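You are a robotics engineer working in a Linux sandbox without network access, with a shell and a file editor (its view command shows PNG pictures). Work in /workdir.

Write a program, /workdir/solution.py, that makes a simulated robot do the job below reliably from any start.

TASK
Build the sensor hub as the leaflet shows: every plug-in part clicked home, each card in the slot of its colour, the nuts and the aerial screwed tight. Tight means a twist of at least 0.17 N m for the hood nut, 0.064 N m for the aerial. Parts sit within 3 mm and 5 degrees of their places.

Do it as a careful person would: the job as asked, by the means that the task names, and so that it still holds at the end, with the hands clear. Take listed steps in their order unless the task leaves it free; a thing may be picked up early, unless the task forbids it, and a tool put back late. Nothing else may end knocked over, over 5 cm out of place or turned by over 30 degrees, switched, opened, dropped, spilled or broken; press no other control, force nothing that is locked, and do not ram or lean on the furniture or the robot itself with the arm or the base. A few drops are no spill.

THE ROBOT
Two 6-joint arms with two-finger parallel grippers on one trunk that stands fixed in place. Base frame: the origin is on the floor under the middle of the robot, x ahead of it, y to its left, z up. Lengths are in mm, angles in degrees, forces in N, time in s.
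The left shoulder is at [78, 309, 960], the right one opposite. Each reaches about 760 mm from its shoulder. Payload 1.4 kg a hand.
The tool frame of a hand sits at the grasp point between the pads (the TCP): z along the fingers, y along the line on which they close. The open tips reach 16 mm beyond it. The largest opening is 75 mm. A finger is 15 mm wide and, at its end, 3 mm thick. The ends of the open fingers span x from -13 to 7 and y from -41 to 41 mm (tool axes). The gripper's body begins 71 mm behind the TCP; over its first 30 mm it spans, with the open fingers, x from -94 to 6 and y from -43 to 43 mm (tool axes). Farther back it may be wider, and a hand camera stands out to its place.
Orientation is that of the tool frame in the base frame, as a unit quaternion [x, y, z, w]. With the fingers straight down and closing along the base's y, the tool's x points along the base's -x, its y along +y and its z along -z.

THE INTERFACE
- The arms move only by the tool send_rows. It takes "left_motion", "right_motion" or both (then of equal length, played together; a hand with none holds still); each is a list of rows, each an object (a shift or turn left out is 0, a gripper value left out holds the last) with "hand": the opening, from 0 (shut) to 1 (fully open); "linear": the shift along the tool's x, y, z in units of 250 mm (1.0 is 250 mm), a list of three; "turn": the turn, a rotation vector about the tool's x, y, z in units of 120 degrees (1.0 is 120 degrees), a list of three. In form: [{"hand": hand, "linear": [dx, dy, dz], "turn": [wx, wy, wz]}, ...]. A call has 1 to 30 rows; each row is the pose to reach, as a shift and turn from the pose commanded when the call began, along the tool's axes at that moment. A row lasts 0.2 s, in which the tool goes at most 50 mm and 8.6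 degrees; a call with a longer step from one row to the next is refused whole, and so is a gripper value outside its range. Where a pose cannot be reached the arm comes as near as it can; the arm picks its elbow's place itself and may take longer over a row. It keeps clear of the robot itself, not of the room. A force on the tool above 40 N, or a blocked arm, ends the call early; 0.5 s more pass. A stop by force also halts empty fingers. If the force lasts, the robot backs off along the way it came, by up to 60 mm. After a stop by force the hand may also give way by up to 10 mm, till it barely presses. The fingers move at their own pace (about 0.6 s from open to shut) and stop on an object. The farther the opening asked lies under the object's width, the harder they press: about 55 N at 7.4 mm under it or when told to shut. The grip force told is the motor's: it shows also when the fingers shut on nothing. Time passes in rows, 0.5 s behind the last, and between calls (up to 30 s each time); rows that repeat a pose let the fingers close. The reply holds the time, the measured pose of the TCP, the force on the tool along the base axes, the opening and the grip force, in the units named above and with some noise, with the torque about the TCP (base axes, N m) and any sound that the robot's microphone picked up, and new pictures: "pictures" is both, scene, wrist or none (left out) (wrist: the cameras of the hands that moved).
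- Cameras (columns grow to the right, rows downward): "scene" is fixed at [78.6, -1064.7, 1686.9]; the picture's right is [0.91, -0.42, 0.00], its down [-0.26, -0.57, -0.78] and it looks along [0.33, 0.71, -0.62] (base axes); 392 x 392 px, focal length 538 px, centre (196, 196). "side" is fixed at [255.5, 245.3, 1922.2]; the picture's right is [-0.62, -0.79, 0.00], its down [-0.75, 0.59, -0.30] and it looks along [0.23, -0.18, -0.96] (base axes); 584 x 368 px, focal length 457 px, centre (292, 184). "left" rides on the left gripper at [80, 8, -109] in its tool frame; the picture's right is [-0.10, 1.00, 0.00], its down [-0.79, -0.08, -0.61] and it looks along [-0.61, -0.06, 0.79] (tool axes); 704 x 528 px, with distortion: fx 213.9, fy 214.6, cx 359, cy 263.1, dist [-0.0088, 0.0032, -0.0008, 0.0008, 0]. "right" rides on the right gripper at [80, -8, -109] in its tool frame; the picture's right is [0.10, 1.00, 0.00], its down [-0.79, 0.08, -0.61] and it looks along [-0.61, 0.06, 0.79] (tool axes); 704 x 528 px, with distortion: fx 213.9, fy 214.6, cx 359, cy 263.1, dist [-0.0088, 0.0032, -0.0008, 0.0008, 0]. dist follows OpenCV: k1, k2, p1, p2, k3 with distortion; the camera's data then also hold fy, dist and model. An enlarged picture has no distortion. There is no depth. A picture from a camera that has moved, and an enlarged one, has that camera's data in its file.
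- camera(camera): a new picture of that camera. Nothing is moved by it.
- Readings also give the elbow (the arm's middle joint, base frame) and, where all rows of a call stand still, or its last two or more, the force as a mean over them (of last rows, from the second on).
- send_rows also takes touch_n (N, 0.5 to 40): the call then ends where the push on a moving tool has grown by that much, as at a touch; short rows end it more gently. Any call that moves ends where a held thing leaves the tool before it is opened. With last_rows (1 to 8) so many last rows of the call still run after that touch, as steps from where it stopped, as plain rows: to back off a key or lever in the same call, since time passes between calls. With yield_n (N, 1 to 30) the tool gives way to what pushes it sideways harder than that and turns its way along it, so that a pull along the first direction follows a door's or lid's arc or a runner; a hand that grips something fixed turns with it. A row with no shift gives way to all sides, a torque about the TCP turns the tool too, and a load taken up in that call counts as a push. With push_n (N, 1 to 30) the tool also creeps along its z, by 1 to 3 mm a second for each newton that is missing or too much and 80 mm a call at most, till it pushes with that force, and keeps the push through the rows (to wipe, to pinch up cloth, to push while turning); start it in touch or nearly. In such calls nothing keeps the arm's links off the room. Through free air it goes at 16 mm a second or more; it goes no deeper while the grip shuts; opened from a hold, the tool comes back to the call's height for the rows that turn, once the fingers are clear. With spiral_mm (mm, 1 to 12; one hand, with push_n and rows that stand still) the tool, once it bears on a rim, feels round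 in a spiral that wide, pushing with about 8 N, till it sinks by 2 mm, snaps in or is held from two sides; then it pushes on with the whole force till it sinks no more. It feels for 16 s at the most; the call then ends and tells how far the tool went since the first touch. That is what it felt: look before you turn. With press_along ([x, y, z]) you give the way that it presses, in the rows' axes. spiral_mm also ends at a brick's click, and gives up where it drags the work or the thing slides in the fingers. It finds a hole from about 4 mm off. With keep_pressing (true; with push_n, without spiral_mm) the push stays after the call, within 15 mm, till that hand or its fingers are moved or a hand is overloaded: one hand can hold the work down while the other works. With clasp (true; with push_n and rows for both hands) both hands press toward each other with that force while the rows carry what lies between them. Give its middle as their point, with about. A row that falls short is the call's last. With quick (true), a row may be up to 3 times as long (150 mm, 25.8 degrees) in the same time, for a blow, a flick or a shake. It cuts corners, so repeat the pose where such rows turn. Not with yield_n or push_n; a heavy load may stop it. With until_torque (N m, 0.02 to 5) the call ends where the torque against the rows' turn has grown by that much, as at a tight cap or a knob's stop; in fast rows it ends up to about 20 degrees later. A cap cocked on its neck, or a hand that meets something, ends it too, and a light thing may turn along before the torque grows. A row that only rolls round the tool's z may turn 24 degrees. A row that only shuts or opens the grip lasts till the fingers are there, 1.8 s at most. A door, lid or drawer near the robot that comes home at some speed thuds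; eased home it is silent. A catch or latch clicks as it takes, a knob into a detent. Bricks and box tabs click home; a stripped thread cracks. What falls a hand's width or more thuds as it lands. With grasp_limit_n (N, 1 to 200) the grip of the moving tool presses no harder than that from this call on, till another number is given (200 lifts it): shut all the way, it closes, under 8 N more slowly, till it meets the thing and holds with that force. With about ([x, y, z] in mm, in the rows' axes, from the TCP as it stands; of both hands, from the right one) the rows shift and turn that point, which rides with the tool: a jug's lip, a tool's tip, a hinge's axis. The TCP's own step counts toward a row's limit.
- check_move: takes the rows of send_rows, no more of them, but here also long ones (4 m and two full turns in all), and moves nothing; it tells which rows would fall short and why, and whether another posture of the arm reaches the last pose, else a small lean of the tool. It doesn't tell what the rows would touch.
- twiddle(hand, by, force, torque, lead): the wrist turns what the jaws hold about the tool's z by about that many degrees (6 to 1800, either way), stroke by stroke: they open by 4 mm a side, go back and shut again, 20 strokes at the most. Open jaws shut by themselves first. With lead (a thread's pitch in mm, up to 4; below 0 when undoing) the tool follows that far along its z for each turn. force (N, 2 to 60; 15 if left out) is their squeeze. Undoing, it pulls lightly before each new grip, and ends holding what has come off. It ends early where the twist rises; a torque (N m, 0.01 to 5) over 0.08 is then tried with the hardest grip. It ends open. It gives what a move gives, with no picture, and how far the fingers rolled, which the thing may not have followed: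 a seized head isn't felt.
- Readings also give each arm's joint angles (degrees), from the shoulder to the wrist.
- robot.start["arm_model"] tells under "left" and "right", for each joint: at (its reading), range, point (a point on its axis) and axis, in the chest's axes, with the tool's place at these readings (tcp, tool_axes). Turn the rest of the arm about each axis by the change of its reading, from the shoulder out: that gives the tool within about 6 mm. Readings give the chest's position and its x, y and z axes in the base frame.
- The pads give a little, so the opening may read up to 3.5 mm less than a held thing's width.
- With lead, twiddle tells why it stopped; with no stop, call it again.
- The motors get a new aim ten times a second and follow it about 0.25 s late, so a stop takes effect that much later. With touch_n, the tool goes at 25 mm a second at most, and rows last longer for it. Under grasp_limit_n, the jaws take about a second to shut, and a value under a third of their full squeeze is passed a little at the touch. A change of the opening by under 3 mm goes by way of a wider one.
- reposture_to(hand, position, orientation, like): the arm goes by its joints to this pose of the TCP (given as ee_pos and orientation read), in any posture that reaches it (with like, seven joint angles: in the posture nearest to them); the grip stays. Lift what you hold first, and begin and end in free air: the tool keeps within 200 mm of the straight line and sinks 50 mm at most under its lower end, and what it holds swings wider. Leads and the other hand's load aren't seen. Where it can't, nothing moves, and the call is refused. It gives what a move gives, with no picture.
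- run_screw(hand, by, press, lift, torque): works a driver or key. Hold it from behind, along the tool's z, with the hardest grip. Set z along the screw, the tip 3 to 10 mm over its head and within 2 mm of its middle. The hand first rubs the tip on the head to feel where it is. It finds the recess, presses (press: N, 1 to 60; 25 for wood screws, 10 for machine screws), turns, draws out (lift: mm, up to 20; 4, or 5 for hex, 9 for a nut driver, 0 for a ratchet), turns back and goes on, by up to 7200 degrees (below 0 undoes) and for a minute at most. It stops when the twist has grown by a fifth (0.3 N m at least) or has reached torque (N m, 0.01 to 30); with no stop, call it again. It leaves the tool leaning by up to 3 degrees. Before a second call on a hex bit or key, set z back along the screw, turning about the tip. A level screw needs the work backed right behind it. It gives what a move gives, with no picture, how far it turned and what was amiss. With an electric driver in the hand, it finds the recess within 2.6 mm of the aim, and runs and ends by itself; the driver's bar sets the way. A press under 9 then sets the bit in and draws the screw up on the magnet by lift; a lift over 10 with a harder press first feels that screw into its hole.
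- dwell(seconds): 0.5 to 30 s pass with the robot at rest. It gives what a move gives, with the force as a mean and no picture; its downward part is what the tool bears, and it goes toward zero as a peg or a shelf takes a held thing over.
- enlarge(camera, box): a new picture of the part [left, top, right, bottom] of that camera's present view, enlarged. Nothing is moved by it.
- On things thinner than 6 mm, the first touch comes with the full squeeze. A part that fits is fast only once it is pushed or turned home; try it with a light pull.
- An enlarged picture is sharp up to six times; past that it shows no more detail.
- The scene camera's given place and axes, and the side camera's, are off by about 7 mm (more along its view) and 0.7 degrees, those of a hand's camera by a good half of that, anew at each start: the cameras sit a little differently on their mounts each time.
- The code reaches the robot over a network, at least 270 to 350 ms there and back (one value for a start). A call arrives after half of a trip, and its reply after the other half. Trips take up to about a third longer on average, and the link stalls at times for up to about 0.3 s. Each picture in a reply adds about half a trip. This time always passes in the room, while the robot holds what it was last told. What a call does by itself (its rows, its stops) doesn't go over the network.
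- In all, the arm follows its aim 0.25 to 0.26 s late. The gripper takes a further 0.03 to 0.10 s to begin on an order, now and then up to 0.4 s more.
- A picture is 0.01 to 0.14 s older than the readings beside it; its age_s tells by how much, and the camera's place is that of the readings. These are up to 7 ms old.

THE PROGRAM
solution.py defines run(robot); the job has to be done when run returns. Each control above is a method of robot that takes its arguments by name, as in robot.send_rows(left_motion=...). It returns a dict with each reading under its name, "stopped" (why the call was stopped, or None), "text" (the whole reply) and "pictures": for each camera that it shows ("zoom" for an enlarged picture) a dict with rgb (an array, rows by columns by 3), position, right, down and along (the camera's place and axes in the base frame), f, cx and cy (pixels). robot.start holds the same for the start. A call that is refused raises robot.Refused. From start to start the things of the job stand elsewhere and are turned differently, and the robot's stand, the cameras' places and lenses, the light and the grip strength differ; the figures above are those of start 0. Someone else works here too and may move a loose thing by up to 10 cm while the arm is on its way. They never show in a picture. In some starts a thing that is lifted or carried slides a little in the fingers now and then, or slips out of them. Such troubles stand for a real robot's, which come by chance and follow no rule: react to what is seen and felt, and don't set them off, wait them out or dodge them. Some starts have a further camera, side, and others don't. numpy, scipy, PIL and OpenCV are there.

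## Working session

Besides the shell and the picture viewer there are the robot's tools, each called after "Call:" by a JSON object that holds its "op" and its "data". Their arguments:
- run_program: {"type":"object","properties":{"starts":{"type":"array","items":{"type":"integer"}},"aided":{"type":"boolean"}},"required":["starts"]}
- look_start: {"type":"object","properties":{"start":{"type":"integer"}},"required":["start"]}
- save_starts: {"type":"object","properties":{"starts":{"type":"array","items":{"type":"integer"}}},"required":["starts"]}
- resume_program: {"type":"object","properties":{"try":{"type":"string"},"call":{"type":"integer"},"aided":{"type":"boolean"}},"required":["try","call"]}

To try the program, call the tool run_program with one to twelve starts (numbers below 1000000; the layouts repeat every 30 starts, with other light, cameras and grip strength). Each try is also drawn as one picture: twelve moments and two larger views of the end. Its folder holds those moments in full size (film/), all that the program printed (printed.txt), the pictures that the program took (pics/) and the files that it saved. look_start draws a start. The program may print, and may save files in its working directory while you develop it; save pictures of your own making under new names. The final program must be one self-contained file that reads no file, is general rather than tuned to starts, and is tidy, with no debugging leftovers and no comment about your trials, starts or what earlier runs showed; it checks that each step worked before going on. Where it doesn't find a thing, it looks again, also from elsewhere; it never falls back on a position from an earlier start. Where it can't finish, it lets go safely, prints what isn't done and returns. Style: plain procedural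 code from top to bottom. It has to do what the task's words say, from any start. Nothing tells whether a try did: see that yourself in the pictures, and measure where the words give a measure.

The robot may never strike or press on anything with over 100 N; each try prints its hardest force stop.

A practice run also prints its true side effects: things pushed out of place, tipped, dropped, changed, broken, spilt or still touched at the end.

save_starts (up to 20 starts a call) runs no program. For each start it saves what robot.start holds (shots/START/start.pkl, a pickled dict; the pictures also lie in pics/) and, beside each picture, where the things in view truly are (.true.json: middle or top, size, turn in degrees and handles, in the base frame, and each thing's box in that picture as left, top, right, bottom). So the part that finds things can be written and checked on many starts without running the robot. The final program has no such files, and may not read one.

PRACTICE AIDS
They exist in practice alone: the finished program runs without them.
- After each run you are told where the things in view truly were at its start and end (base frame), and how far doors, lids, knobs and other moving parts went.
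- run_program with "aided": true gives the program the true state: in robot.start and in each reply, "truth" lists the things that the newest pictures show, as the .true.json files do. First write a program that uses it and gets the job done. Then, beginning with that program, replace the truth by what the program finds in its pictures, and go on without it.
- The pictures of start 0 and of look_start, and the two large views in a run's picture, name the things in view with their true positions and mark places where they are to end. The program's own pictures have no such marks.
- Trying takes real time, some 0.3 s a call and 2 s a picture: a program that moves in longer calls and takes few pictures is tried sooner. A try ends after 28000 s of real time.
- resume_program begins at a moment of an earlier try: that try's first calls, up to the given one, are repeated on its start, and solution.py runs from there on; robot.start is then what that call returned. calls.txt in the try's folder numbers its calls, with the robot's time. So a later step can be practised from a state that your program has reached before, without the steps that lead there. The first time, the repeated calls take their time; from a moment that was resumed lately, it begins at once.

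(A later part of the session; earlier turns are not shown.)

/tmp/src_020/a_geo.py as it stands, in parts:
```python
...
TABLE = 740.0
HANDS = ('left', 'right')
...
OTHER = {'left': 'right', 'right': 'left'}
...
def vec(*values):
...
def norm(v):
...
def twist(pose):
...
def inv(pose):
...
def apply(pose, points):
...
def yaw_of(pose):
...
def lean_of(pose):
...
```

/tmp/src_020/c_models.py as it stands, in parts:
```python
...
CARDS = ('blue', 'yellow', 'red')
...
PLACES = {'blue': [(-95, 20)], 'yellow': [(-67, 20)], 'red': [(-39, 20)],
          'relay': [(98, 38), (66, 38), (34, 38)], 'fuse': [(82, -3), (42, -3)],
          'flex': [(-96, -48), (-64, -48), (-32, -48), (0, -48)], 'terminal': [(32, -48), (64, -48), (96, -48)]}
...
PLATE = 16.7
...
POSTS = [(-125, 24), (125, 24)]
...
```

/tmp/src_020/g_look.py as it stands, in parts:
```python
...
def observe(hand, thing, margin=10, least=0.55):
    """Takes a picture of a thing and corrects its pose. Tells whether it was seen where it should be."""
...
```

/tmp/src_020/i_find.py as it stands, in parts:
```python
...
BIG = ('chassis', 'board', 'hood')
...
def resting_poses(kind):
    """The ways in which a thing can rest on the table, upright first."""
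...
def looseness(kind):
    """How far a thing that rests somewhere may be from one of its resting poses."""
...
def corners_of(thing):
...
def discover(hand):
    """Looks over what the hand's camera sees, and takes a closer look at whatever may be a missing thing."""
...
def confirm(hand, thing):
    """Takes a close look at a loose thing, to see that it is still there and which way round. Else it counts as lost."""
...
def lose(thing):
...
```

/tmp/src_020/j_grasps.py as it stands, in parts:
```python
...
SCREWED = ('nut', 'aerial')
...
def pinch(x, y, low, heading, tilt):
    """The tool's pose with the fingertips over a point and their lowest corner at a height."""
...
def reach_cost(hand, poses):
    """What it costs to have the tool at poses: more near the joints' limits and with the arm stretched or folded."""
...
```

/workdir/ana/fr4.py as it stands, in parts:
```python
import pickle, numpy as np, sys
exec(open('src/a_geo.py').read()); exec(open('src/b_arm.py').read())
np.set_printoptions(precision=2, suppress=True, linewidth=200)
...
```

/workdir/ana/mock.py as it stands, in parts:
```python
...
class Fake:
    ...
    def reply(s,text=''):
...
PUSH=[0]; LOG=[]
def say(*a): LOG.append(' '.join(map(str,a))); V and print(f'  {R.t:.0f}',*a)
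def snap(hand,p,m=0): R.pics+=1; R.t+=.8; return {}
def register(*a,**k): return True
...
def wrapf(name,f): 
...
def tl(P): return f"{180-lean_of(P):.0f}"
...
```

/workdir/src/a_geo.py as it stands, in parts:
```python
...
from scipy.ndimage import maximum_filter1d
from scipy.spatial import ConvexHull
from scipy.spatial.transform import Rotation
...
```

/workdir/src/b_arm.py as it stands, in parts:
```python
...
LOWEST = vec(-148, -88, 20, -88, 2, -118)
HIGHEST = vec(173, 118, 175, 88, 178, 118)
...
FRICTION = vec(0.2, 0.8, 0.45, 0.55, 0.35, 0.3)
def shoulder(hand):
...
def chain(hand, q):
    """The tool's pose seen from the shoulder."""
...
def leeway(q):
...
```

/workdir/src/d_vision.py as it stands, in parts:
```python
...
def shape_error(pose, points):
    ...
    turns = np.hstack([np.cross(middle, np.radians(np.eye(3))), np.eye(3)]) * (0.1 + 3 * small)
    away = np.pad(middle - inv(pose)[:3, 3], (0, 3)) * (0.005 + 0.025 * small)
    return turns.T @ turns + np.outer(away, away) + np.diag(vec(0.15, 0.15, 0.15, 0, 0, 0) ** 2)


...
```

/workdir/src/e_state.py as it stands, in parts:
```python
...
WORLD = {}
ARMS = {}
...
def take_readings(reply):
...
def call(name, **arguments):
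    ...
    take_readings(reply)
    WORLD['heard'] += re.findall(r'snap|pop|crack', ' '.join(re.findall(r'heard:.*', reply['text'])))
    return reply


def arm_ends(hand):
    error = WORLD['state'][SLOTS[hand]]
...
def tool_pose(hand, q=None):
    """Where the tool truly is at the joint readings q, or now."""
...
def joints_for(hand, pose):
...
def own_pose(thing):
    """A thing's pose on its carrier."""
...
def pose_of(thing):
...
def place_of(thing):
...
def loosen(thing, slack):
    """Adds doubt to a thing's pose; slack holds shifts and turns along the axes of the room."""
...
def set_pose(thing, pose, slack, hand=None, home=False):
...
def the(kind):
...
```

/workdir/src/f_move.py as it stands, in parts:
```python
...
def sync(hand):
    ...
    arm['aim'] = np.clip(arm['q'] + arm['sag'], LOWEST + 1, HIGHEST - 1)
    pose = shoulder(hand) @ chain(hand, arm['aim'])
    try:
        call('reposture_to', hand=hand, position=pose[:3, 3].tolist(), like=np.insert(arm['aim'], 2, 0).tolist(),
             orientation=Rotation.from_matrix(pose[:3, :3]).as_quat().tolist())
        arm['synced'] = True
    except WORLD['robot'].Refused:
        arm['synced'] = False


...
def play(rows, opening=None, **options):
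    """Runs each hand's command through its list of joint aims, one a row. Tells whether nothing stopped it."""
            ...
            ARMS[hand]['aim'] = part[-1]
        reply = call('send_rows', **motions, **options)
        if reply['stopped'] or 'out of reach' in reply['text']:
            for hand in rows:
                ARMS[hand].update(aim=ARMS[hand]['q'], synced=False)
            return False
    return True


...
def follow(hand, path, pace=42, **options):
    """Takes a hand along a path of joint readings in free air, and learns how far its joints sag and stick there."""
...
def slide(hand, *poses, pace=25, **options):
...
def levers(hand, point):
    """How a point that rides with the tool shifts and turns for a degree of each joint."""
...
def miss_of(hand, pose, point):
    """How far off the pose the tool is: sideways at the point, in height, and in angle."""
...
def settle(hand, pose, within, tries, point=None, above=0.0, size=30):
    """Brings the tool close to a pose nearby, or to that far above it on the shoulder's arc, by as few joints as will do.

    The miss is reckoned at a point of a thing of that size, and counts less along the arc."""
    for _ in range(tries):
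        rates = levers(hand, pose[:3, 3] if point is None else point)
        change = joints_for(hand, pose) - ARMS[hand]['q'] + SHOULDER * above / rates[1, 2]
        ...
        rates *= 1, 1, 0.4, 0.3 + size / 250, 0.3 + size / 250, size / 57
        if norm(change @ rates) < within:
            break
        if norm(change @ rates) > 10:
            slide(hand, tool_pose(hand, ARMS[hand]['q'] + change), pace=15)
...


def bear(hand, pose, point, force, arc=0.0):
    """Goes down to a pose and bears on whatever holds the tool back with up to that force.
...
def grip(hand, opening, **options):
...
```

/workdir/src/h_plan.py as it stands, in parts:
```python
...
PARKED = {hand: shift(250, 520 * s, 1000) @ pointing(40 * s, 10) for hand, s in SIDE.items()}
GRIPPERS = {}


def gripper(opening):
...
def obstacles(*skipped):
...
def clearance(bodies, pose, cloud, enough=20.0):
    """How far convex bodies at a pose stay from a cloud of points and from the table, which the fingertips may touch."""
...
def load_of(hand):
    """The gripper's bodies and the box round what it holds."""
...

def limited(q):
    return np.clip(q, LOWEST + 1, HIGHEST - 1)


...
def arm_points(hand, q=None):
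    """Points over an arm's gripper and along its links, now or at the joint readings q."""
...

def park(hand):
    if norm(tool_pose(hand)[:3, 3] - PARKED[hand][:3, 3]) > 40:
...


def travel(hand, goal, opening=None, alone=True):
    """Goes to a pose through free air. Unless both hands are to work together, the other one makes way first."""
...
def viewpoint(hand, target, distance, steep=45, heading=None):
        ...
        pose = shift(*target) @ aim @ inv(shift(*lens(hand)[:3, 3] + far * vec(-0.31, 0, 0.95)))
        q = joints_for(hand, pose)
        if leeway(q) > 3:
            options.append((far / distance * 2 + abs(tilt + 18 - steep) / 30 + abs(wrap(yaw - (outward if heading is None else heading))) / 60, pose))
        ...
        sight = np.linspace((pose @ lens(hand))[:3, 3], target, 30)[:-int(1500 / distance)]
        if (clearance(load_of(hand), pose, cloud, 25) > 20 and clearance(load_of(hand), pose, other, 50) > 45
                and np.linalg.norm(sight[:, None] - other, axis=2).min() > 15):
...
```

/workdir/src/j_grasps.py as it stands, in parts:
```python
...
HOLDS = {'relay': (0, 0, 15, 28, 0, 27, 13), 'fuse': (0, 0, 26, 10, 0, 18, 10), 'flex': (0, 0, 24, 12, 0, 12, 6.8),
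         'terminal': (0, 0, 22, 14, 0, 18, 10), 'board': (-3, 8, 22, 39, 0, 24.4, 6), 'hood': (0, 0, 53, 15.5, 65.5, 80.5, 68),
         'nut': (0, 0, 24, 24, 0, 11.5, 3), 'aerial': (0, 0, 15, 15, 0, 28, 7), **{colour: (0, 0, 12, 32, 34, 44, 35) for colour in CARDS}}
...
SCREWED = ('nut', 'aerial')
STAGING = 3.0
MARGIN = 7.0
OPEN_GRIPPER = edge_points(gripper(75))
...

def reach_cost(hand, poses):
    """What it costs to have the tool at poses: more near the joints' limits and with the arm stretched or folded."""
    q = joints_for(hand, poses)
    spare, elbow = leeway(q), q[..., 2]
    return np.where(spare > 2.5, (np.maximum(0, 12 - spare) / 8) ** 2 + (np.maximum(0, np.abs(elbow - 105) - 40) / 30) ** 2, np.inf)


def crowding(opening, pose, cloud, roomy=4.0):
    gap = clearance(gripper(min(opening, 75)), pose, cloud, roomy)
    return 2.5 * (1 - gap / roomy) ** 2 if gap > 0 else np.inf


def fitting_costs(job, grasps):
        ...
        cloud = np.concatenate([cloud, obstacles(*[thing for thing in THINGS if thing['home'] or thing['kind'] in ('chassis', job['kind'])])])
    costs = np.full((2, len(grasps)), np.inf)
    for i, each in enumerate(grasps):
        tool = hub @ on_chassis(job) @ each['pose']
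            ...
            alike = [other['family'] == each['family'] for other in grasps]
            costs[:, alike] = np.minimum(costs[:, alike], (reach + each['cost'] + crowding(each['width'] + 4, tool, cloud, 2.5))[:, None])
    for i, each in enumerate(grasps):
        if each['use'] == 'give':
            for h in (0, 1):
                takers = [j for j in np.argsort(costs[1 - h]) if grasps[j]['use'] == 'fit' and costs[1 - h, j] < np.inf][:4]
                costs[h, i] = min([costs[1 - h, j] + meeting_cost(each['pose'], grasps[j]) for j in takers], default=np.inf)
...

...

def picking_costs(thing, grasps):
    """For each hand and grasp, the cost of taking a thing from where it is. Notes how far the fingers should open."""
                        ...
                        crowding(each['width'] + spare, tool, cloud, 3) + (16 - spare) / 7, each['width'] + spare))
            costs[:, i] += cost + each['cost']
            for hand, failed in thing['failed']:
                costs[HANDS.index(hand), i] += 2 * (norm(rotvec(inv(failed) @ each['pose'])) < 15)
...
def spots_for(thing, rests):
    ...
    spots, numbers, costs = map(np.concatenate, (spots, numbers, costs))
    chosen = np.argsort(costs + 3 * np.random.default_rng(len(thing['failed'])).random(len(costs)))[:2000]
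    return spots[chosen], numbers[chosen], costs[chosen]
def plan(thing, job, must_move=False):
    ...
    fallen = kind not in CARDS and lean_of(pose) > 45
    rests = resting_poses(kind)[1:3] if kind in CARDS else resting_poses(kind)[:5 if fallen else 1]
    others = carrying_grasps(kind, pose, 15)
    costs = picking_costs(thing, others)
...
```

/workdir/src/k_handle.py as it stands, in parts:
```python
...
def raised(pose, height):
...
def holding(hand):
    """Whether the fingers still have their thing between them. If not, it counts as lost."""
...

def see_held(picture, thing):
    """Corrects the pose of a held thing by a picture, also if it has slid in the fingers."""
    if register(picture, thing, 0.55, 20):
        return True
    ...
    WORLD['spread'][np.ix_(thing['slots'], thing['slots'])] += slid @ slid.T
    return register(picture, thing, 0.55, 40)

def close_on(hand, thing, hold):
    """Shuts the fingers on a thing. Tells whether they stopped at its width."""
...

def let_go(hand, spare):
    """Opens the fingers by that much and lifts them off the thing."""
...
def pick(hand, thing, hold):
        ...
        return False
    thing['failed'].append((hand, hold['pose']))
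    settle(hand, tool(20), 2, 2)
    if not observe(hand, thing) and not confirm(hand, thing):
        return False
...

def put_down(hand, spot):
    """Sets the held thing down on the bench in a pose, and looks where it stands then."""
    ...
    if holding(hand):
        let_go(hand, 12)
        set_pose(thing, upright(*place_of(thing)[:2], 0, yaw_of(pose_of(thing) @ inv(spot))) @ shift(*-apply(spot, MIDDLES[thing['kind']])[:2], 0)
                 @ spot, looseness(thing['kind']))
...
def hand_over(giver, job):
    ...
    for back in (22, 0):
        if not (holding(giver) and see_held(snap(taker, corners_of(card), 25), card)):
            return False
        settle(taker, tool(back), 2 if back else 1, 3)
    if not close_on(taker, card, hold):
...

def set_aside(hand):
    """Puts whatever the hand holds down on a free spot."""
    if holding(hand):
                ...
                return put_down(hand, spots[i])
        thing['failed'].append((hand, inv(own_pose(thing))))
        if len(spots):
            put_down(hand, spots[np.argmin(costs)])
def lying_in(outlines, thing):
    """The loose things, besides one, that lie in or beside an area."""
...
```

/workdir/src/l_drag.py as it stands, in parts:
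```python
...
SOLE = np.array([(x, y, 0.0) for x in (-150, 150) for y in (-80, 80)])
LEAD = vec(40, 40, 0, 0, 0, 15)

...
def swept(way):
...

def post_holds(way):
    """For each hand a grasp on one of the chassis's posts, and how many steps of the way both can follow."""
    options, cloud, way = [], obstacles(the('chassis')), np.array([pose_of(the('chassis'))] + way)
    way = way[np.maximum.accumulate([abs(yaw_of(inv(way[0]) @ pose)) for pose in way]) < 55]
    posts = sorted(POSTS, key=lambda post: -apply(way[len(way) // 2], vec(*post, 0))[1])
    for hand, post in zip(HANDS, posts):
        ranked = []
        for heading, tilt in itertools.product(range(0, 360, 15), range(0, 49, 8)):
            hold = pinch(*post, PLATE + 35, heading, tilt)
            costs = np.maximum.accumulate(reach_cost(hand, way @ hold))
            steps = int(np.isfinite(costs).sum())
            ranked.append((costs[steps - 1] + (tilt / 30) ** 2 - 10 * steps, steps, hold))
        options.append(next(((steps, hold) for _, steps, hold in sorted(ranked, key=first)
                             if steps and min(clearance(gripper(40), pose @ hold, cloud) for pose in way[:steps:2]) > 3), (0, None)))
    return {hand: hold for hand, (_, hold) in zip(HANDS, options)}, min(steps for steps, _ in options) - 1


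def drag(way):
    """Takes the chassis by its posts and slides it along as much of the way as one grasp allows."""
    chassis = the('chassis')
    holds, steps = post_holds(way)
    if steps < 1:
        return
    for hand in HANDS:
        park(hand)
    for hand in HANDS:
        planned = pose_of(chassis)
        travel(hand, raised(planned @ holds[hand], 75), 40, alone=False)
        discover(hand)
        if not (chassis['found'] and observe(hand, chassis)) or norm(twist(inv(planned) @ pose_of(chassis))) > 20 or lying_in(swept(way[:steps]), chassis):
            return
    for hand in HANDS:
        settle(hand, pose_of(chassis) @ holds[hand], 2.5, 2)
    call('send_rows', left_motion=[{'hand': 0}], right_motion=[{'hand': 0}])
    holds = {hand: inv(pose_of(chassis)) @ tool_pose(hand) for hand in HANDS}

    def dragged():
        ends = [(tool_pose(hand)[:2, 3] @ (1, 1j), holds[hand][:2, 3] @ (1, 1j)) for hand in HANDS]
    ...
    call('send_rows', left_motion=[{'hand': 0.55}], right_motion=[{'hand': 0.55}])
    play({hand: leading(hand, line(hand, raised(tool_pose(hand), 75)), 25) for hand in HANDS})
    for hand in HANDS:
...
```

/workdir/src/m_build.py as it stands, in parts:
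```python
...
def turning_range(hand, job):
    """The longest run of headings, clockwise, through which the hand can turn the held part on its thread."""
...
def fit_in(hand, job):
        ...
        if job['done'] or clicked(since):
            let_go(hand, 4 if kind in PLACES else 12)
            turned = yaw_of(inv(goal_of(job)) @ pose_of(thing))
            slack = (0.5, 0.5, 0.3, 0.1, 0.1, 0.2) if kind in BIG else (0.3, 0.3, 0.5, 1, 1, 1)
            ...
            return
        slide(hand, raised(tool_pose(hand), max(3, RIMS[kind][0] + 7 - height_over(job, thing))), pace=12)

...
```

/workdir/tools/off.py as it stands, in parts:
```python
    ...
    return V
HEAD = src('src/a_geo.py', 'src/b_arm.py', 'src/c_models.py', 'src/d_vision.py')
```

View /workdir/v/a.png

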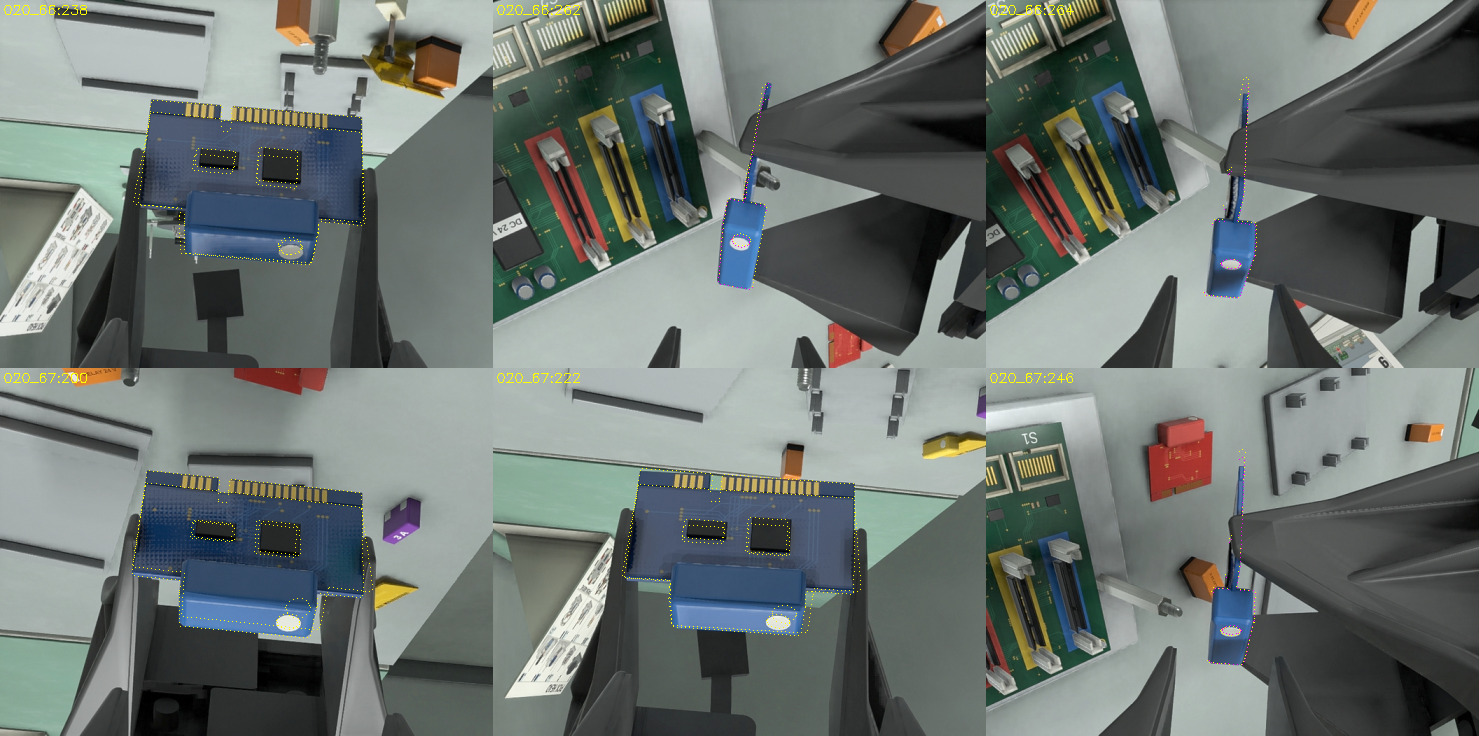

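View /workdir/v/b.png

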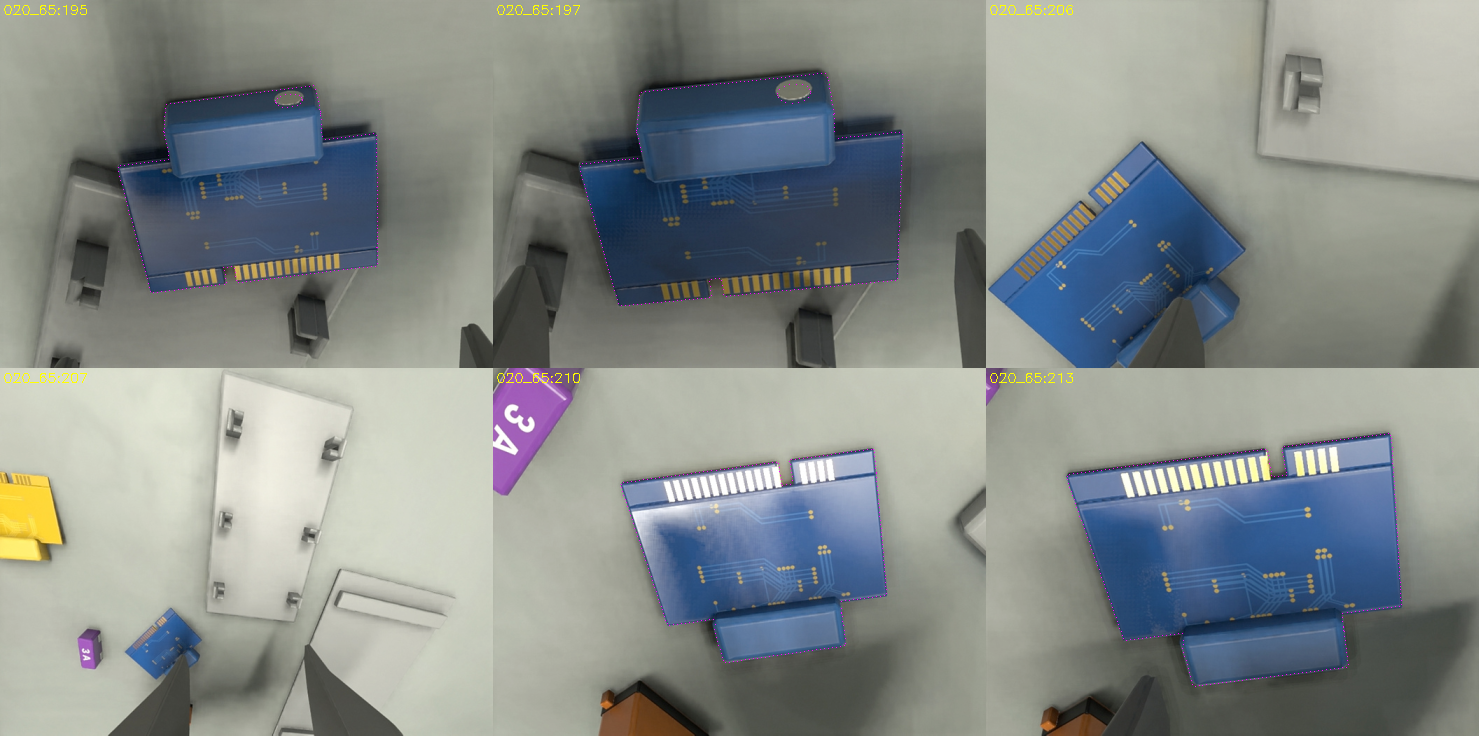

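```bash
cd /workdir; sed -n 1,40p src/i_find.py; grep -n "def resting_poses" -A22 src/i_find.py | head -0; cat ana/mock.py
```

```text
# ---------------------------------------------------------------- finding the things

# Per material: the range of hue (degrees), of saturation, and of brightness against the table's.
LOOKS = {'pcb': (135, 175, 0.3, 1, 0.1, 3), 'hood': (195, 235, 0.3, 1, 0.1, 3), 'gold': (33, 58, 0.45, 1, 0.35, 3),
         'blue': (200, 235, 0.4, 1, 0.25, 3), 'yellow': (33, 62, 0.27, 1, 0.45, 3), 'red': (-18, 10, 0.25, 1, 0.25, 3),
         'orange': (11, 36, 0.45, 1, 0.35, 3), 'purple': (-105, -60, 0.25, 1, 0.2, 3), 'green': (100, 148, 0.28, 1, 0.25, 3),
         'cream': (25, 70, 0.11, 0.45, 0.55, 3), 'black': (-180, 360, 0, 0.45, 0, 0.6)}
MAIN = {'board': 'pcb', 'hood': 'hood', 'relay': 'orange', 'fuse': 'purple', 'terminal': 'green', 'flex': 'cream',
        'aerial': 'black', 'nut': 'black', **{colour: colour for colour in CARDS}}
BIG = ('chassis', 'board', 'hood')
RAISED = {'board': 5, 'aerial': 3}
WIDE = (152, 0, 566, 310.5)
SURVEY = [(480, 50, 960, -15, 24), (330, 50, 975, -20, 2), (350, 260, 975, -5, -2), (530, 270, 960, -5, 22),
          (500, 470, 960, 10, 20), (350, 490, 975, 15, 1)]
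SECOND_SURVEY = [(430, -40, 980, -50, 15), (300, 130, 960, 30, -10), (330, 400, 960, -40, -5), (560, 130, 920, 10, 35),
                 (580, 380, 920, -25, 35), (330, 600, 960, -10, 0)]
GRID = np.stack(np.meshgrid(np.arange(150, 950, 4.0), np.arange(-800, 800, 4.0), [TABLE], indexing='ij'), -1)[:, :, 0]


def resting_poses(kind):
    """The ways in which a thing can rest on the table, upright first."""
    turns = [turn(0, 0, 0)]
    if kind in CARDS:
        turns += [turn(0, side * angle, 0) for angle in (81, 62, 40, 100) for side in (-1, 1)] + [turn(180, 0, 0)]
    elif kind in ('nut', 'aerial'):
        turns += [turn(0, 90, 0)]
    elif kind in SOCKETS:
        turns += [turn(0, 90, 0), turn(0, -90, 0), turn(-90, 0, 0), turn(90, 0, 0), turn(180, 0, 0)]
    return [shift(0, 0, TABLE - apply(pose, CORNERS[kind])[:, 2].min()) @ pose @ shift(*-MIDDLES[kind][:2], 0) for pose in turns]


def on_level(picture, pixels, height, view=None):
    """Where the rays through the pixels meet a level plane."""
    camera = camera_pose(picture['hand'], picture['q']) if view is None else inv(view)
    ray = rays(picture, pixels) @ camera[:3, :3].T
    return camera[:3, 3] + ray * (height - camera[2, 3]) / np.minimum(ray[..., 2:], -0.05)


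# kinematic dry run of the whole program from a surveyed state: ana/mock.py run...
import sys,time; sys.path.insert(0,'/workdir/tools'); from off import *
exec(src(*sorted(f[9:] for f in glob.glob('/workdir/src/[a-y]_*.py'))))
V='-v' in sys.argv
class Fake:
    Refused=type('Refused',(Exception,),{})
    def __init__(s): s.q={h:ARMS[h]['q'].copy() for h in HANDS}; s.w={h:75 for h in HANDS}; s.t=0; s.n=0; s.pics=0; s.next={}; s.worst=(99,'')
    def reply(s,text=''):
        s.n+=1; s.t+=.85; r={'text':text,'stopped':None}
        for h in HANDS: r.update({h+'_ee_pos':apply(shoulder(h),chain(h,s.q[h])[:3,3]),h+'_joint angles':np.insert(s.q[h],2,0),h+'_grip_width':s.w[h]})
        return r
    def reposture_to(s,**k): return s.reply()
    def twiddle(s,hand,**k): s.t+=60; return s.reply('the twist rose')
    def send_rows(s,**k):
        for h in HANDS:
            rows=k.get(h+'_motion')
            if rows:
                assert len(rows)<=30; n=len(rows); last=np.eye(4)
                for r in rows:
                    P=from_twist(np.r_[np.array(r.get('linear',(0,0,0)))*250,np.array(r.get('turn',(0,0,0)))*120]); d=twist(inv(last)@P); last=P
                    assert norm(d[:3])<=50 and norm(d[3:])<=8.6,d
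                    if 'hand' in r: s.w[h]=r['hand']*75 if r['hand']>0 else s.next.get(h,10)
                if 'linear' in rows[0] and not PUSH[0]: s.q[h]=np.clip(ARMS[h]['aim']-ARMS[h]['sag'],LOWEST,HIGHEST)
        s.t+=.2*n; return s.reply('heard: snap' if PUSH[0] else '')
PUSH=[0]; LOG=[]
def say(*a): LOG.append(' '.join(map(str,a))); V and print(f'  {R.t:.0f}',*a)
def snap(hand,p,m=0): R.pics+=1; R.t+=.8; return {}
def register(*a,**k): return True
def confirm(h,t): R.pics+=1; return True
def discover(h):
    R.pics+=1
    for t in THINGS: t['found']='anchor' in t
def survey(done,views=None): return []
def look_round(*a): pass
def wrapf(name,f): 
    g=globals()[name]; globals()[name]=lambda *a,**k: f(g,*a,**k)
def f(g,hand,thing,hold): R.next[hand]=hold['width']-1; r=g(hand,thing,hold); R.next.pop(hand); return r
wrapf('close_on',f)
def f(g,*a): PUSH[0]=1; r=g(*a); PUSH[0]=0; return r
wrapf('push',f)
def f(g,hand,pose,*a,**k): r=g(hand,pose,*a,**k); R.q[hand]=np.clip(joints_for(hand,pose),LOWEST,HIGHEST); take_readings(R.reply()); return r
wrapf('bear',f)
def tl(P): return f"{180-lean_of(P):.0f}"
def f(g,hand,thing,hold):
    P=pose_of(thing)@hold['pose']; say(f"{thing['kind']}:{hand[0]}{hold['use'][0]}{tl(P)}/{hold['width']:.0f}"+(f" at {place_of(thing).round()} open {hold['opening']-hold['width']:.0f} q {joints_for(hand,P).round()}" if V else '')); return g(hand,thing,hold)
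wrapf('pick',f)
def f(g,hand,spot): say('>'+(f'{spot[:2,3].round()} {joints_for(hand,spot@inv(own_pose(ARMS[hand]["held"]))).round()}' if V else '')); return g(hand,spot)
wrapf('put_down',f)
def f(g,giver,job):
    r=g(giver,job); say(f"H{'' if r else 'FAIL'}{tl(inv(own_pose(the(job['kind']))))}/{ARMS[OTHER[giver]].get('hold',{}).get('width')}"); return r
wrapf('hand_over',f)
def f(g,way): a=pose_of(the('chassis')); g(way); b=pose_of(the('chassis')); say(f"DRAG{a[:2,3].round()}{yaw_of(a):.0f}>{b[:2,3].round()}{yaw_of(b):.0f}({hub_cost(*b[:2,3],yaw_of(b)):.1f})")
wrapf('drag',f)
def f(g,hand,goal):
    path=g(hand,goal); qs=np.concatenate([np.linspace(a,b,8) for a,b in zip([ARMS[hand]['q']]+path,path)]); cloud=np.concatenate([obstacles(),arm_points(OTHER[hand])]); L=load_of(hand)
    gap=min(clearance(L,tool_pose(hand,q),cloud,10) for q in qs[::2]) if '-c' in sys.argv else 9
    if gap<2: say(f'!route{gap:.0f}')
    return path
wrapf('route',f)
def f(g,*a,**k): r=g(*a,**k); r is None and say('!noview'); return r
wrapf('viewpoint',f)
for run in [a for a in sys.argv[1:] if a[0]!='-']:
    run=run.replace('_','_start'); w,a,t,_=pickle.load(open(sorted(glob.glob(f'/workdir/runs/{run}/ck_[rs][eu]*.pkl'))[0],'rb'))
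    WORLD.clear(); WORLD.update(w,kept=[]); ARMS.update(a); THINGS[:]=t; LOG.clear(); t0=time.time()
    for h in HANDS: ARMS[h].update(q=joints_for(h,PARKED[h]),synced=False,width=75)
    for j in JOBS: j['done']=False
    R=WORLD['robot']=Fake(); place_chassis()
    for job in JOBS:
        do_job(job)
        if not job['done']: say('NOT:'+job['kind']+('' if all('anchor' in t for t in things_of(job['kind'])) else '(unseen)'))
        if not job['done'] and job['kind'] in BIG: ARMS['left']['held']=None; set_pose(the(job['kind']),goal_of(job),np.zeros(6),home=True)
    print(run,f'cpu {time.time()-t0:.0f} time {R.t:.0f} calls {R.n} pics {R.pics}',' '.join(LOG) if not V else '')
```

```bash
cd /workdir; python3 - <<'E'
exec(open('tools/ed.py').read())
# --- stops lose the command
sub('src/e_state.py', """' '.join(re.findall(r'heard:.*', reply['text'])))
""", """' '.join(re.findall(r'heard:.*', reply['text'])))
    if reply['stopped'] or 'out of reach' in reply['text']:
        for arm in ARMS.values():
            arm['synced'] = False
""")
sub('src/f_move.py', """        reply = call('send_rows', **motions, **options)
        if reply['stopped'] or 'out of reach' in reply['text']:
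            for hand in rows:
                ARMS[hand].update(aim=ARMS[hand]['q'], synced=False)
            return False
""", """        call('send_rows', **motions, **options)
        if not all(ARMS[hand]['synced'] for hand in rows):
            return False
""")
sub('src/f_move.py', """    pose = shoulder(hand) @ chain(hand, arm['aim'])
    try:""", """    pose, arm['synced'] = shoulder(hand) @ chain(hand, arm['aim']), True
    try:""")
sub('src/f_move.py', """        arm['synced'] = True
    except WORLD['robot'].Refused:
        arm['synced'] = False
""", """    except WORLD['robot'].Refused:
        arm['aim'] = arm['q']
""")
sub('src/f_move.py', """    for _ in range(tries):
        rates = levers(""", """    miss = np.inf
    for _ in range(tries):
        rates = levers(""")
sub('src/f_move.py', """        if norm(change @ rates) < within:
            break
        if norm(change @ rates) > 10:""", """        before, miss = miss, norm(change @ rates)
        if miss < within or miss > max(4, 0.85 * before):
            break
        if miss > 7:""")
# --- depth of thin views
sub('src/d_vision.py', """    away = np.pad(middle - inv(pose)[:3, 3], (0, 3)) * (0.005 + 0.025 * small)
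""", """    seen = apply(pose, points)
    area = cv2.contourArea(cv2.convexHull((seen[:, :2] / seen[:, 2:] * seen[:, 2].mean()).astype(np.float32)))
    away = np.pad(middle - inv(pose)[:3, 3], (0, 3)) * (0.005 + 14 / max(area, 330))
""")
sub('src/j_grasps.py', "'hood': (0, 0, 53, 15.5, 65.5, 80.5, 68)", "'hood': (0, 0, 56, 18, 65.5, 80.5, 68)")
# --- reach
cut('src/j_grasps.py', "def reach_cost", "def crowding", "")
sub('src/h_plan.py', "def limited(q):", '''def reach_cost(hand, poses):
    """What it costs to have the tool at poses: more near the joints' limits, near the trunk, and with the arm stretched or folded."""
    q = joints_for(hand, poses)
    spare, elbow, rear = leeway(q), q[..., 2], (poses[..., 0, :3] @ BULGES.T).min(-1) + poses[..., 0, 3]
    cost = sum(np.maximum(0, excess) ** 2 for excess in ((12 - spare) / 8, (np.abs(elbow - 105) - 40) / 30, (185 - rear) / 25, (q[..., 0] - 56) / 8))
    return np.where((spare > 2.5) & (rear > 150) & (q[..., 0] < 68), cost, np.inf)


def limited(q):''')
sub('src/h_plan.py', "GRIPPERS = {}\n", "GRIPPERS = {}\nBULGES = np.array([(x, side * y, z) for x, y, z in ((-140, 36, -205), (-140, 36, -132), (-96, 62, -80), (96, 24, -110)) for side in (-1, 1)])\n")
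sub('src/h_plan.py', "def park(hand):", '''def arm_gap(hand, q, other_q=None):
    """How far an arm at the joint readings q stays from the other one."""
    return cKDTree(arm_points(OTHER[hand], other_q)).query(arm_points(hand, q), distance_upper_bound=100)[0].min()


def park(hand):''')
sub('src/a_geo.py', "import ConvexHull", "import ConvexHull, cKDTree")
sub('src/h_plan.py', """        q = joints_for(hand, pose)
        if leeway(q) > 3:""", """        if reach_cost(hand, pose) < np.inf:""")
sub('src/h_plan.py', """clearance(load_of(hand), pose, other, 50) > 45""", """arm_gap(hand, joints_for(hand, pose)) > 45""")
# --- screws need a span of headings
sub('src/j_grasps.py', """    costs = np.full((2, len(grasps)), np.inf)
    for i, each""", """    costs, ways = np.full((2, len(grasps)), np.inf), np.zeros((2, len(grasps)))
    for i, each""")
sub('src/j_grasps.py', """cloud, 2.5))[:, None])
""", """cloud, 2.5))[:, None])
            ways[:, alike] += (reach < 2.5)[:, None]
    if job['kind'] in SCREWED:
        costs += (12 / (ways + 0.01)) ** 2 - 1
""")
# --- cards that do not lie flat
sub('src/j_grasps.py', "def picking_costs", '''def hemmed_in(thing):
    """Whether the fingertips may not get down beside a card: it rests on something, or they did not before."""
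    return place_of(thing)[2] > TABLE + 7 or abs(lean_of(pose_of(thing)) - 81) > 11 or len(thing['failed']) > 0


def picking_costs''')
sub('src/j_grasps.py', "            costs[:, i] += cost + each['cost']\n", "            costs[:, i] += cost + each['cost'] + 8 * (each['use'] == 'give' and hemmed_in(thing))\n")
sub('src/j_grasps.py', "    rests = resting_poses(kind)[1:3] if kind in CARDS else resting_poses(kind)[:5 if fallen else 1]\n",
"    rests = resting_poses(kind)[:5 if fallen else 1] if kind not in CARDS else resting_poses(kind)[slice(7, 11) if lean_of(pose) > 140 else slice(1, 3)]\n")
sub('src/i_find.py', "for angle in (81, 62, 40, 100) for side", "for angle in (81, 62, 40, 100, 135) for side")
cut('src/k_handle.py', "def let_go", "def put_down", '''def let_go(hand):
    """Opens the fingers as far as there is room, and lifts them off the thing."""
    arm, thing = ARMS[hand], ARMS[hand]['held']
    width, cloud = max(arm['gripped'], arm['hold']['width']), obstacles()
    spare = next((spare for spare in (14, 10, 7) if clearance(gripper(min(75, width + spare)), tool_pose(hand), cloud) > 0.5), 4)
    set_pose(thing, pose_of(thing), (2, 2, 2, 2, 2, 3))
    arm.update(held=None, sag=arm['sag'] * (thing['kind'] not in BIG))
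    play({hand: [arm['q'] + arm['sag']] * 3}, width + spare)
    slide(hand, raised(tool_pose(hand), 45))


def pick(hand, thing, hold):
    """Takes a thing with a grasp, unless it turns out to lie differently. Tells whether it is in the hand."""
    def tool(height):
        return raised(pose_of(thing) @ hold['pose'], height)
    planned, edgewise, hemmed = tool(0), hold['use'] == 'give', hemmed_in(thing)
    travel(hand, tool(55), hold['opening'])
    if not confirm(hand, thing):
        discover(hand)
        return False
    if norm(twist(inv(planned) @ tool(0)) * (1, 1, 1, 2, 2, 2)) > 30:
        return False
    settle(hand, tool(20), 3, 2)
    if not (observe(hand, thing) or confirm(hand, thing)) or (edgewise and hemmed_in(thing) and not hemmed):
        return False
    thing['failed'].append((hand, hold['pose']))
    settle(hand, tool(4 * edgewise), 1.5, 3)
    if edgewise:
        bear(hand, tool(-1), tool(0)[:3, 3], 0.5)
    sideways, height, _ = miss_of(hand, tool(0), tool(0)[:3, 3])
    if max(sideways, height) > 5.5:
        ARMS[hand]['sag'] = np.zeros(6)
    elif not close_on(hand, thing, hold):
        grip(hand, hold['opening'])
        loosen(thing, looseness(thing['kind']))
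    slide(hand, raised(tool_pose(hand), 40))
    if holding(hand):
        thing['failed'].pop()
    return ARMS[hand]['held'] is not None


''')
sub('src/k_handle.py', "        let_go(hand, 12)\n", "        let_go(hand)\n        thing['failed'] = []\n")
sub('src/k_handle.py', """        if not (holding(giver) and see_held(snap(taker, corners_of(card), 25), card)):
            return False
        settle(taker, tool(back), 2 if back else 1, 3)""", """        if not holding(giver):
            return False
        see_held(snap(taker, corners_of(card), 25), card, 0.42)
        settle(taker, tool(back), 3 if back else 1.2, 3)""")
sub('src/k_handle.py', "def see_held(picture, thing):", "def see_held(picture, thing, least=0.5):")
sub('src/k_handle.py', "register(picture, thing, 0.55, 20)", "register(picture, thing, least, 20)")
sub('src/k_handle.py', "return register(picture, thing, 0.55, 40)", "return register(picture, thing, least, 40)")
sub('src/k_handle.py', """            thing['failed'].append((hand, hold['pose']))
            set_aside(hand)
""", """            set_aside(hand)
""")
sub('src/k_handle.py', "        thing['failed'].append((hand, inv(own_pose(thing))))\n", "")
sub('src/j_grasps.py', "np.random.default_rng(len(thing['failed'])).random(len(costs))", "CHANCE.random(len(costs))")
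sub('src/j_grasps.py', "STAGING = 3.0\n", "CHANCE = np.random.default_rng(0)\nSTAGING = 3.0\n")
sub('src/m_build.py', "            let_go(hand, 4 if kind in PLACES else 12)\n", "            let_go(hand)\n")
sub('src/m_build.py', """        slide(hand, raised(tool_pose(hand), max(3,""", """        if ARMS[hand]['width'] > ARMS[hand]['gripped'] + 5:
            let_go(hand)
            return lose(thing)
        slide(hand, raised(tool_pose(hand), max(3,""")
# --- two arms on the posts
cut('src/l_drag.py', "def post_holds", "    for hand in HANDS:\n        settle(", '''def post_holds(way):
    """For each hand a grasp on one of the chassis's posts, and how many steps of the way both can follow."""
    cloud, way = obstacles(the('chassis')), np.array([pose_of(the('chassis'))] + way)
    way = way[np.maximum.accumulate([abs(yaw_of(inv(way[0]) @ pose)) for pose in way]) < 55]
    holds = {post: [(pinch(*post, PLATE + 35, heading, tilt), tilt) for heading in range(0, 360, 15) for tilt in range(0, 49, 8)] for post in POSTS}
    costs = {(hand, post): np.array([np.maximum.accumulate(np.maximum(reach_cost(hand, way @ hold), reach_cost(hand, raised(way @ hold, LIFT))))
                                     + (tilt / 30) ** 2 for hold, tilt in holds[post]]) for hand in HANDS for post in POSTS}
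    for steps in sorted({len(way) - 1, *range(2, len(way) - 1, 2)} - {0}, reverse=True):
        stops, options = way[[0, steps // 2, steps]], []
        for hand, post in zip(HANDS, sorted(POSTS, key=lambda post: -apply(stops[1], vec(*post, 0))[1])):
            ranked = [(costs[hand, post][i, steps], holds[post][i][0]) for i in np.argsort(costs[hand, post][:, steps])]
            options.append([(cost, hold) for cost, hold in ranked[:40] if cost < np.inf
                            and min(clearance(gripper(40), pose @ hold, cloud, 4) for pose in stops) > 3])
        for (_, left), (_, right) in sorted(itertools.product(*options), key=lambda pair: pair[0][0] + pair[1][0])[:300]:
            if all(arm_gap('left', joints_for('left', raised(pose @ left, a)), joints_for('right', raised(pose @ right, b))) > 40
                   for a, b in ((0, 0), (0, LIFT), (LIFT, LIFT)) for pose in stops):
                return {'left': left, 'right': right}, steps
    return None, 0


def drag(way):
    """Takes the chassis by its posts and slides it along as much of the way as one grasp allows."""
    chassis = the('chassis')
    holds, steps = post_holds(way)
    if steps < 1:
        return
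    for hand in HANDS:
        park(hand)
    for hand in HANDS:
        planned = pose_of(chassis)
        travel(hand, raised(planned @ holds[hand], LIFT), 40, alone=False)
        discover(hand)
        if not (observe(hand, chassis) or confirm(hand, chassis)):
            return
        if norm(twist(inv(planned) @ pose_of(chassis))) > 20 or lying_in(swept(way[:steps]), chassis):
            return
''')
sub('src/l_drag.py', "raised(tool_pose(hand), 75)", "raised(tool_pose(hand), LIFT)")
sub('src/l_drag.py', "LEAD = vec(", "LIFT = 62\nLEAD = vec(")
sub('src/l_drag.py', "2.5, 2)", "2.5, 3)")
# --- mock
cut('ana/mock.py', "def f(g,*a): PUSH[0]=1", "def tl(P)", '''def f(g,*a): PUSH[0]=1; r=g(*a); PUSH[0]=0; return r
wrapf('push_home',f)
def f(g,hand,pose,*a,**k): r=g(hand,pose,*a,**k); R.q[hand]=np.clip(joints_for(hand,pose),LOWEST,HIGHEST); take_readings(R.reply()); return r
wrapf('bear',f)
def f(g,hand,path,*a,**k): NEXTQ[hand]=path[-1]; ARMS[hand].update(sag=np.zeros(6),friction=np.zeros(6)); return g(hand,path,*a,**k)
NEXTQ={}
wrapf('leading',f)
def f(g,hand,job): r=turning_range(hand,job); say(f'S{np.ptp(r) if len(r) else 0}'); R.t+=150; return True
wrapf('screw_home',f)
''')
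sub('ana/mock.py', "assert norm(d[:3])<=50 and norm(d[3:])<=8.6,d", "assert k.get('quick') or norm(d[:3])<=50 and norm(d[3:])<=8.6,d")
sub('ana/mock.py', "synced=False,width=75)", "synced=False,width=75,friction=FRICTION)")
E
export OMP_NUM_THREADS=1 OPENBLAS_NUM_THREADS=1; (timeout 560 python3 ana/mock.py 018_30 018_32 018_34 018_36 018_38 > /tmp/m1.txt 2>&1 &  timeout 560 python3 ana/mock.py 018_31 018_33 018_35 018_37 018_39 > /tmp/m2.txt 2>&1; wait); cat /tmp/m1.txt /tmp/m2.txt | cut -c1-900
```

```text
018_start30 cpu 98 time 1432 calls 421 pics 151 relay:lf0/28 > fuse:rf0/26 > flex:lf0/12 > terminal:rf0/22 > terminal:lf0/14 > nut:rf0/24 > DRAG[566.  37.]-90>[404.  20.]-90(0.2) board:lf40/39 > board:lf20/22 blue:lg1/56 H28/12 yellow:lg2/56 H28/12 red:lg0/56 H20/12 relay:lf28/28 relay:lf20/15 relay:lf44/15 > relay:lf10/28 fuse:rf0/26 fuse:rf0/26 hood:rf28/56 nut:lr44/24 > nut:lf0/24 S235 nut:rf0/24 S235 flex:lf0/12 flex:rf10/12 flex:rf28/24 NOT:flex(unseen) terminal:lf0/14 terminal:rf10/14 terminal:rf0/14 > terminal:rf0/14 aerial:rf0/15 S235
018_start32 cpu 123 time 866 calls 353 pics 140 relay:rf10/15 > flex:lf0/12 > flex:rf0/12 > flex:rf0/24 > terminal:rf0/14 > terminal:rf0/22 > DRAG[577.  86.]-91>[577.  86.]-91(148.8) DRAG[577.  86.]-91>[577.  86.]-91(148.8) DRAG[577.  86.]-91>[577.  86.]-91(148.8) DRAG[577.  86.]-91>[577.  86.]-91(148.8) DRAG[577.  86.]-91>[577.  86.]-91(148.8) DRAG[577.  86.]-91>[577.  86.]-91(148.8) DRAG[577.  86.]-91>[577.  86.]-91(148.8) DRAG[577.  86.]-91>[577.  86.]-91(148.8) DRAG[577.  86.]-91>[577.  86.]-91(148.8) board:lf35/22 blue:lc10/33 > blue:rg0/56 H28/12 yellow:lc0/12 > yellow:rg0/56 H28/12 red:lf29/12 NOT:relay NOT:relay NOT:relay fuse:rf28/26 fuse:lf28/26 hood:rf56/56 NOT:nut NOT:nut flex:lf0/12 flex:rf0/12 > flex:lf0/12 flex:rf44/24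 flex:rf36/24 terminal:rf28/22 terminal:rf0/14 > terminal:rf28/22 terminal:rf20/14 NOT:aerial
018_start34 cpu 66 time 1127 calls 349 pics 127 blue:lc10/32 > flex:rf0/12 > flex:rf0/12 > DRAG[495.  99.]-88>[396.  60.]-100(0.9) board:lf1/39 blue:rg0/56 H0/12 yellow:lg9/56 H28/32 red:lc36/32 > red:lg0/56 H28/12 relay:lf28/28 relay:lf10/28 relay:lf0/28 fuse:lf0/26 NOT:fuse hood:rf20/18 nut:lr28/24 > nut:lf0/24 S235 NOT:nut flex:rf20/12 flex:rf0/24 flex:rf10/24 flex:rf0/24 terminal:rf0/14 terminal:rf0/14 terminal:rf36/22 aerial:rf1/15 S235
018_start36 cpu 80 time 1504 calls 449 pics 159 relay:lf0/28 > fuse:rf0/10 > flex:rf0/12 > flex:rf0/12 > terminal:rf0/14 > DRAG[513.  95.]-92>[404.  40.]-100(0.4) board:lf1/39 blue:lc44/12 > blue:rg28/56 H0/12 yellow:lc35/32 > yellow:lg0/56 H36/12 red:lc36/12 > red:lg0/56 H20/12 relay:lf28/28 relay:lf10/15 relay:lf10/15 fuse:rf0/26 fuse:lf51/10 > fuse:lf0/10 hood:rf28/18 nut:lf0/24 S235 nut:lr44/24 > nut:rf0/24 S235 flex:rf28/24 flex:rf10/12 flex:rf10/12 flex:rf0/12 terminal:rf0/14 terminal:lf28/22 terminal:rf0/22 > terminal:rf0/14 aerial:rf1/15 S235
018_start38 cpu 87 time 1463 calls 418 pics 158 relay:lf36/28 > flex:rf0/24 > flex:rf0/24 > nut:rf0/24 > DRAG[512. -15.]91>[481. -40.]40(94.6) DRAG[481. -40.]40>[454. -40.]-11(85.4) DRAG[454. -40.]-11>[427. -40.]-62(8.2) DRAG[427. -40.]-62>[412. -40.]-90(0.1) board:lf10/39 blue:lc20/32 > blue:lg0/56 H20/12 yellow:lg11/56 H10/12 red:lg1/56 H10/12 relay:rf0/15 relay:rf20/15 relay:lf20/28 fuse:lf20/10 fuse:lf20/10 hood:rf36/18 nut:lf0/24 S240 nut:rf0/24 S235 flex:rf0/12 flex:rf0/12 flex:rf28/24 flex:rf28/12 > flex:rf0/12 terminal:rf28/22 terminal:rf28/22 terminal:rf0/14 aerial:rf0/15 S240
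018_start31 cpu 95 time 1300 calls 362 pics 130 fuse:lf0/26 > fuse:lf0/10 > terminal:lf0/14 > nut:rf0/24 > DRAG[480.  98.]-91>[396. 100.]-100(1.1) board:lf1/39 blue:lg9/56 H44/32 NOT:yellow(unseen) red:lg10/56 H28/32 relay:rf10/28 relay:lf0/15 relay:lf0/28 fuse:lf0/26 fuse:lf0/10 hood:rf20/18 nut:lf0/24 S235 nut:rf0/24 S240 flex:rf0/24 > flex:lf0/12 flex:rf20/12 flex:rf20/12 flex:rf10/24 terminal:rf0/22 terminal:lf0/14 terminal:rf0/14 > terminal:lf0/14 aerial:rf1/15 S75
018_start33 cpu 65 time 1251 calls 406 pics 140 relay:rf0/15 > flex:rf0/12 > flex:rf0/12 > terminal:rf0/14 > DRAG[538.  -8.]-89>[ 436. -160.]-70(2.4) NOT:board blue:lr0/19 > blue:lg0/56 H0/12 yellow:lg2/56 H0/12 red:lc20/32 > red:lg0/56 H0/12 relay:rf0/28 relay:lf0/28 > relay:rf0/15 relay:lf0/28 > relay:rf20/28 fuse:rf10/10 fuse:lf44/26 > fuse:rf0/26 hood:rf36/56 nut:rr44/24 > nut:rf0/24 S235 NOT:nut flex:lf10/24 flex:rf0/12 flex:rf0/12 flex:rf10/12 terminal:rf0/14 terminal:rf0/14 terminal:rf28/22 aerial:rf0/15 S240
018_start35 cpu 101 time 1436 calls 422 pics 151 relay:rf0/28 > relay:lf0/28 > terminal:rf0/14 > nut:rr0/24 > nut:lf0/24 > DRAG[521.  98.]-90>[412.  -0.]-90(0.0) board:lf54/22 blue:lc10/32 > blue:lg0/56 H28/12 yellow:lg1/56 H20/12 red:lg1/56 H20/12 relay:rf0/28 relay:lf20/15 relay:lf44/15 fuse:lf20/10 fuse:lf36/10 hood:rf20/56 nut:lf0/24 S240 nut:rf0/24 S240 flex:rf10/12 flex:rf10/12 flex:rf51/24 > flex:rf0/12 flex:rf51/12 > flex:rf0/12 terminal:rf0/14 terminal:rf28/22 terminal:rf28/14 > terminal:rf0/14 aerial:rf1/15 S235
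018_start37 cpu 85 time 1420 calls 421 pics 150 flex:rf0/12 > terminal:lf0/14 > DRAG[479.  39.]-90>[404.  20.]-90(0.2) nut:lr36/24 > board:lf26/39 > board:lf0/39 blue:lg3/56 H28/32 yellow:lg0/56 H28/32 red:lc20/33 > red:lg0/56 H20/12 relay:rf0/28 relay:lf0/15 > relay:rf0/28 relay:lf0/28 > relay:lf10/28 fuse:lf10/26 fuse:rf36/10 hood:rf10/18 nut:lr28/24 > nut:lf0/24 S235 nut:rf0/24 S235 flex:lf28/24 flex:rf10/12 flex:rf0/12 flex:rf0/12 terminal:lf0/14 terminal:rf0/14 terminal:rf0/14 > terminal:rf0/14 aerial:rf2/15 S235
018_start39 cpu 76 time 1485 calls 441 pics 152 yellow:lg26/56 > red:lg10/56 > relay:lf0/28 > fuse:lf0/10 > flex:lf0/12 > flex:lf0/12 > DRAG[578. 134.]-90>[420. 200.]-90(2.0) NOT:board blue:lc28/13 > blue:rg36/56 H0/32 yellow:rg0/56 H0/12 red:rg0/56 H0/12 relay:lf0/15 relay:lf10/28 relay:lf44/15 > relay:lf0/15 fuse:lf0/26 fuse:lf51/10 > fuse:lf0/10 hood:rf44/18 nut:lf0/24 S235 nut:lr44/24 > nut:lf0/24 S235 flex:lf0/12 flex:lf10/12 flex:lf36/24 NOT:flex terminal:rf20/14 terminal:rf0/14 > terminal:lf0/14 terminal:rr51/19 > terminal:lf0/14 aerial:rf1/15 > aerial:lf0/15 S235
```

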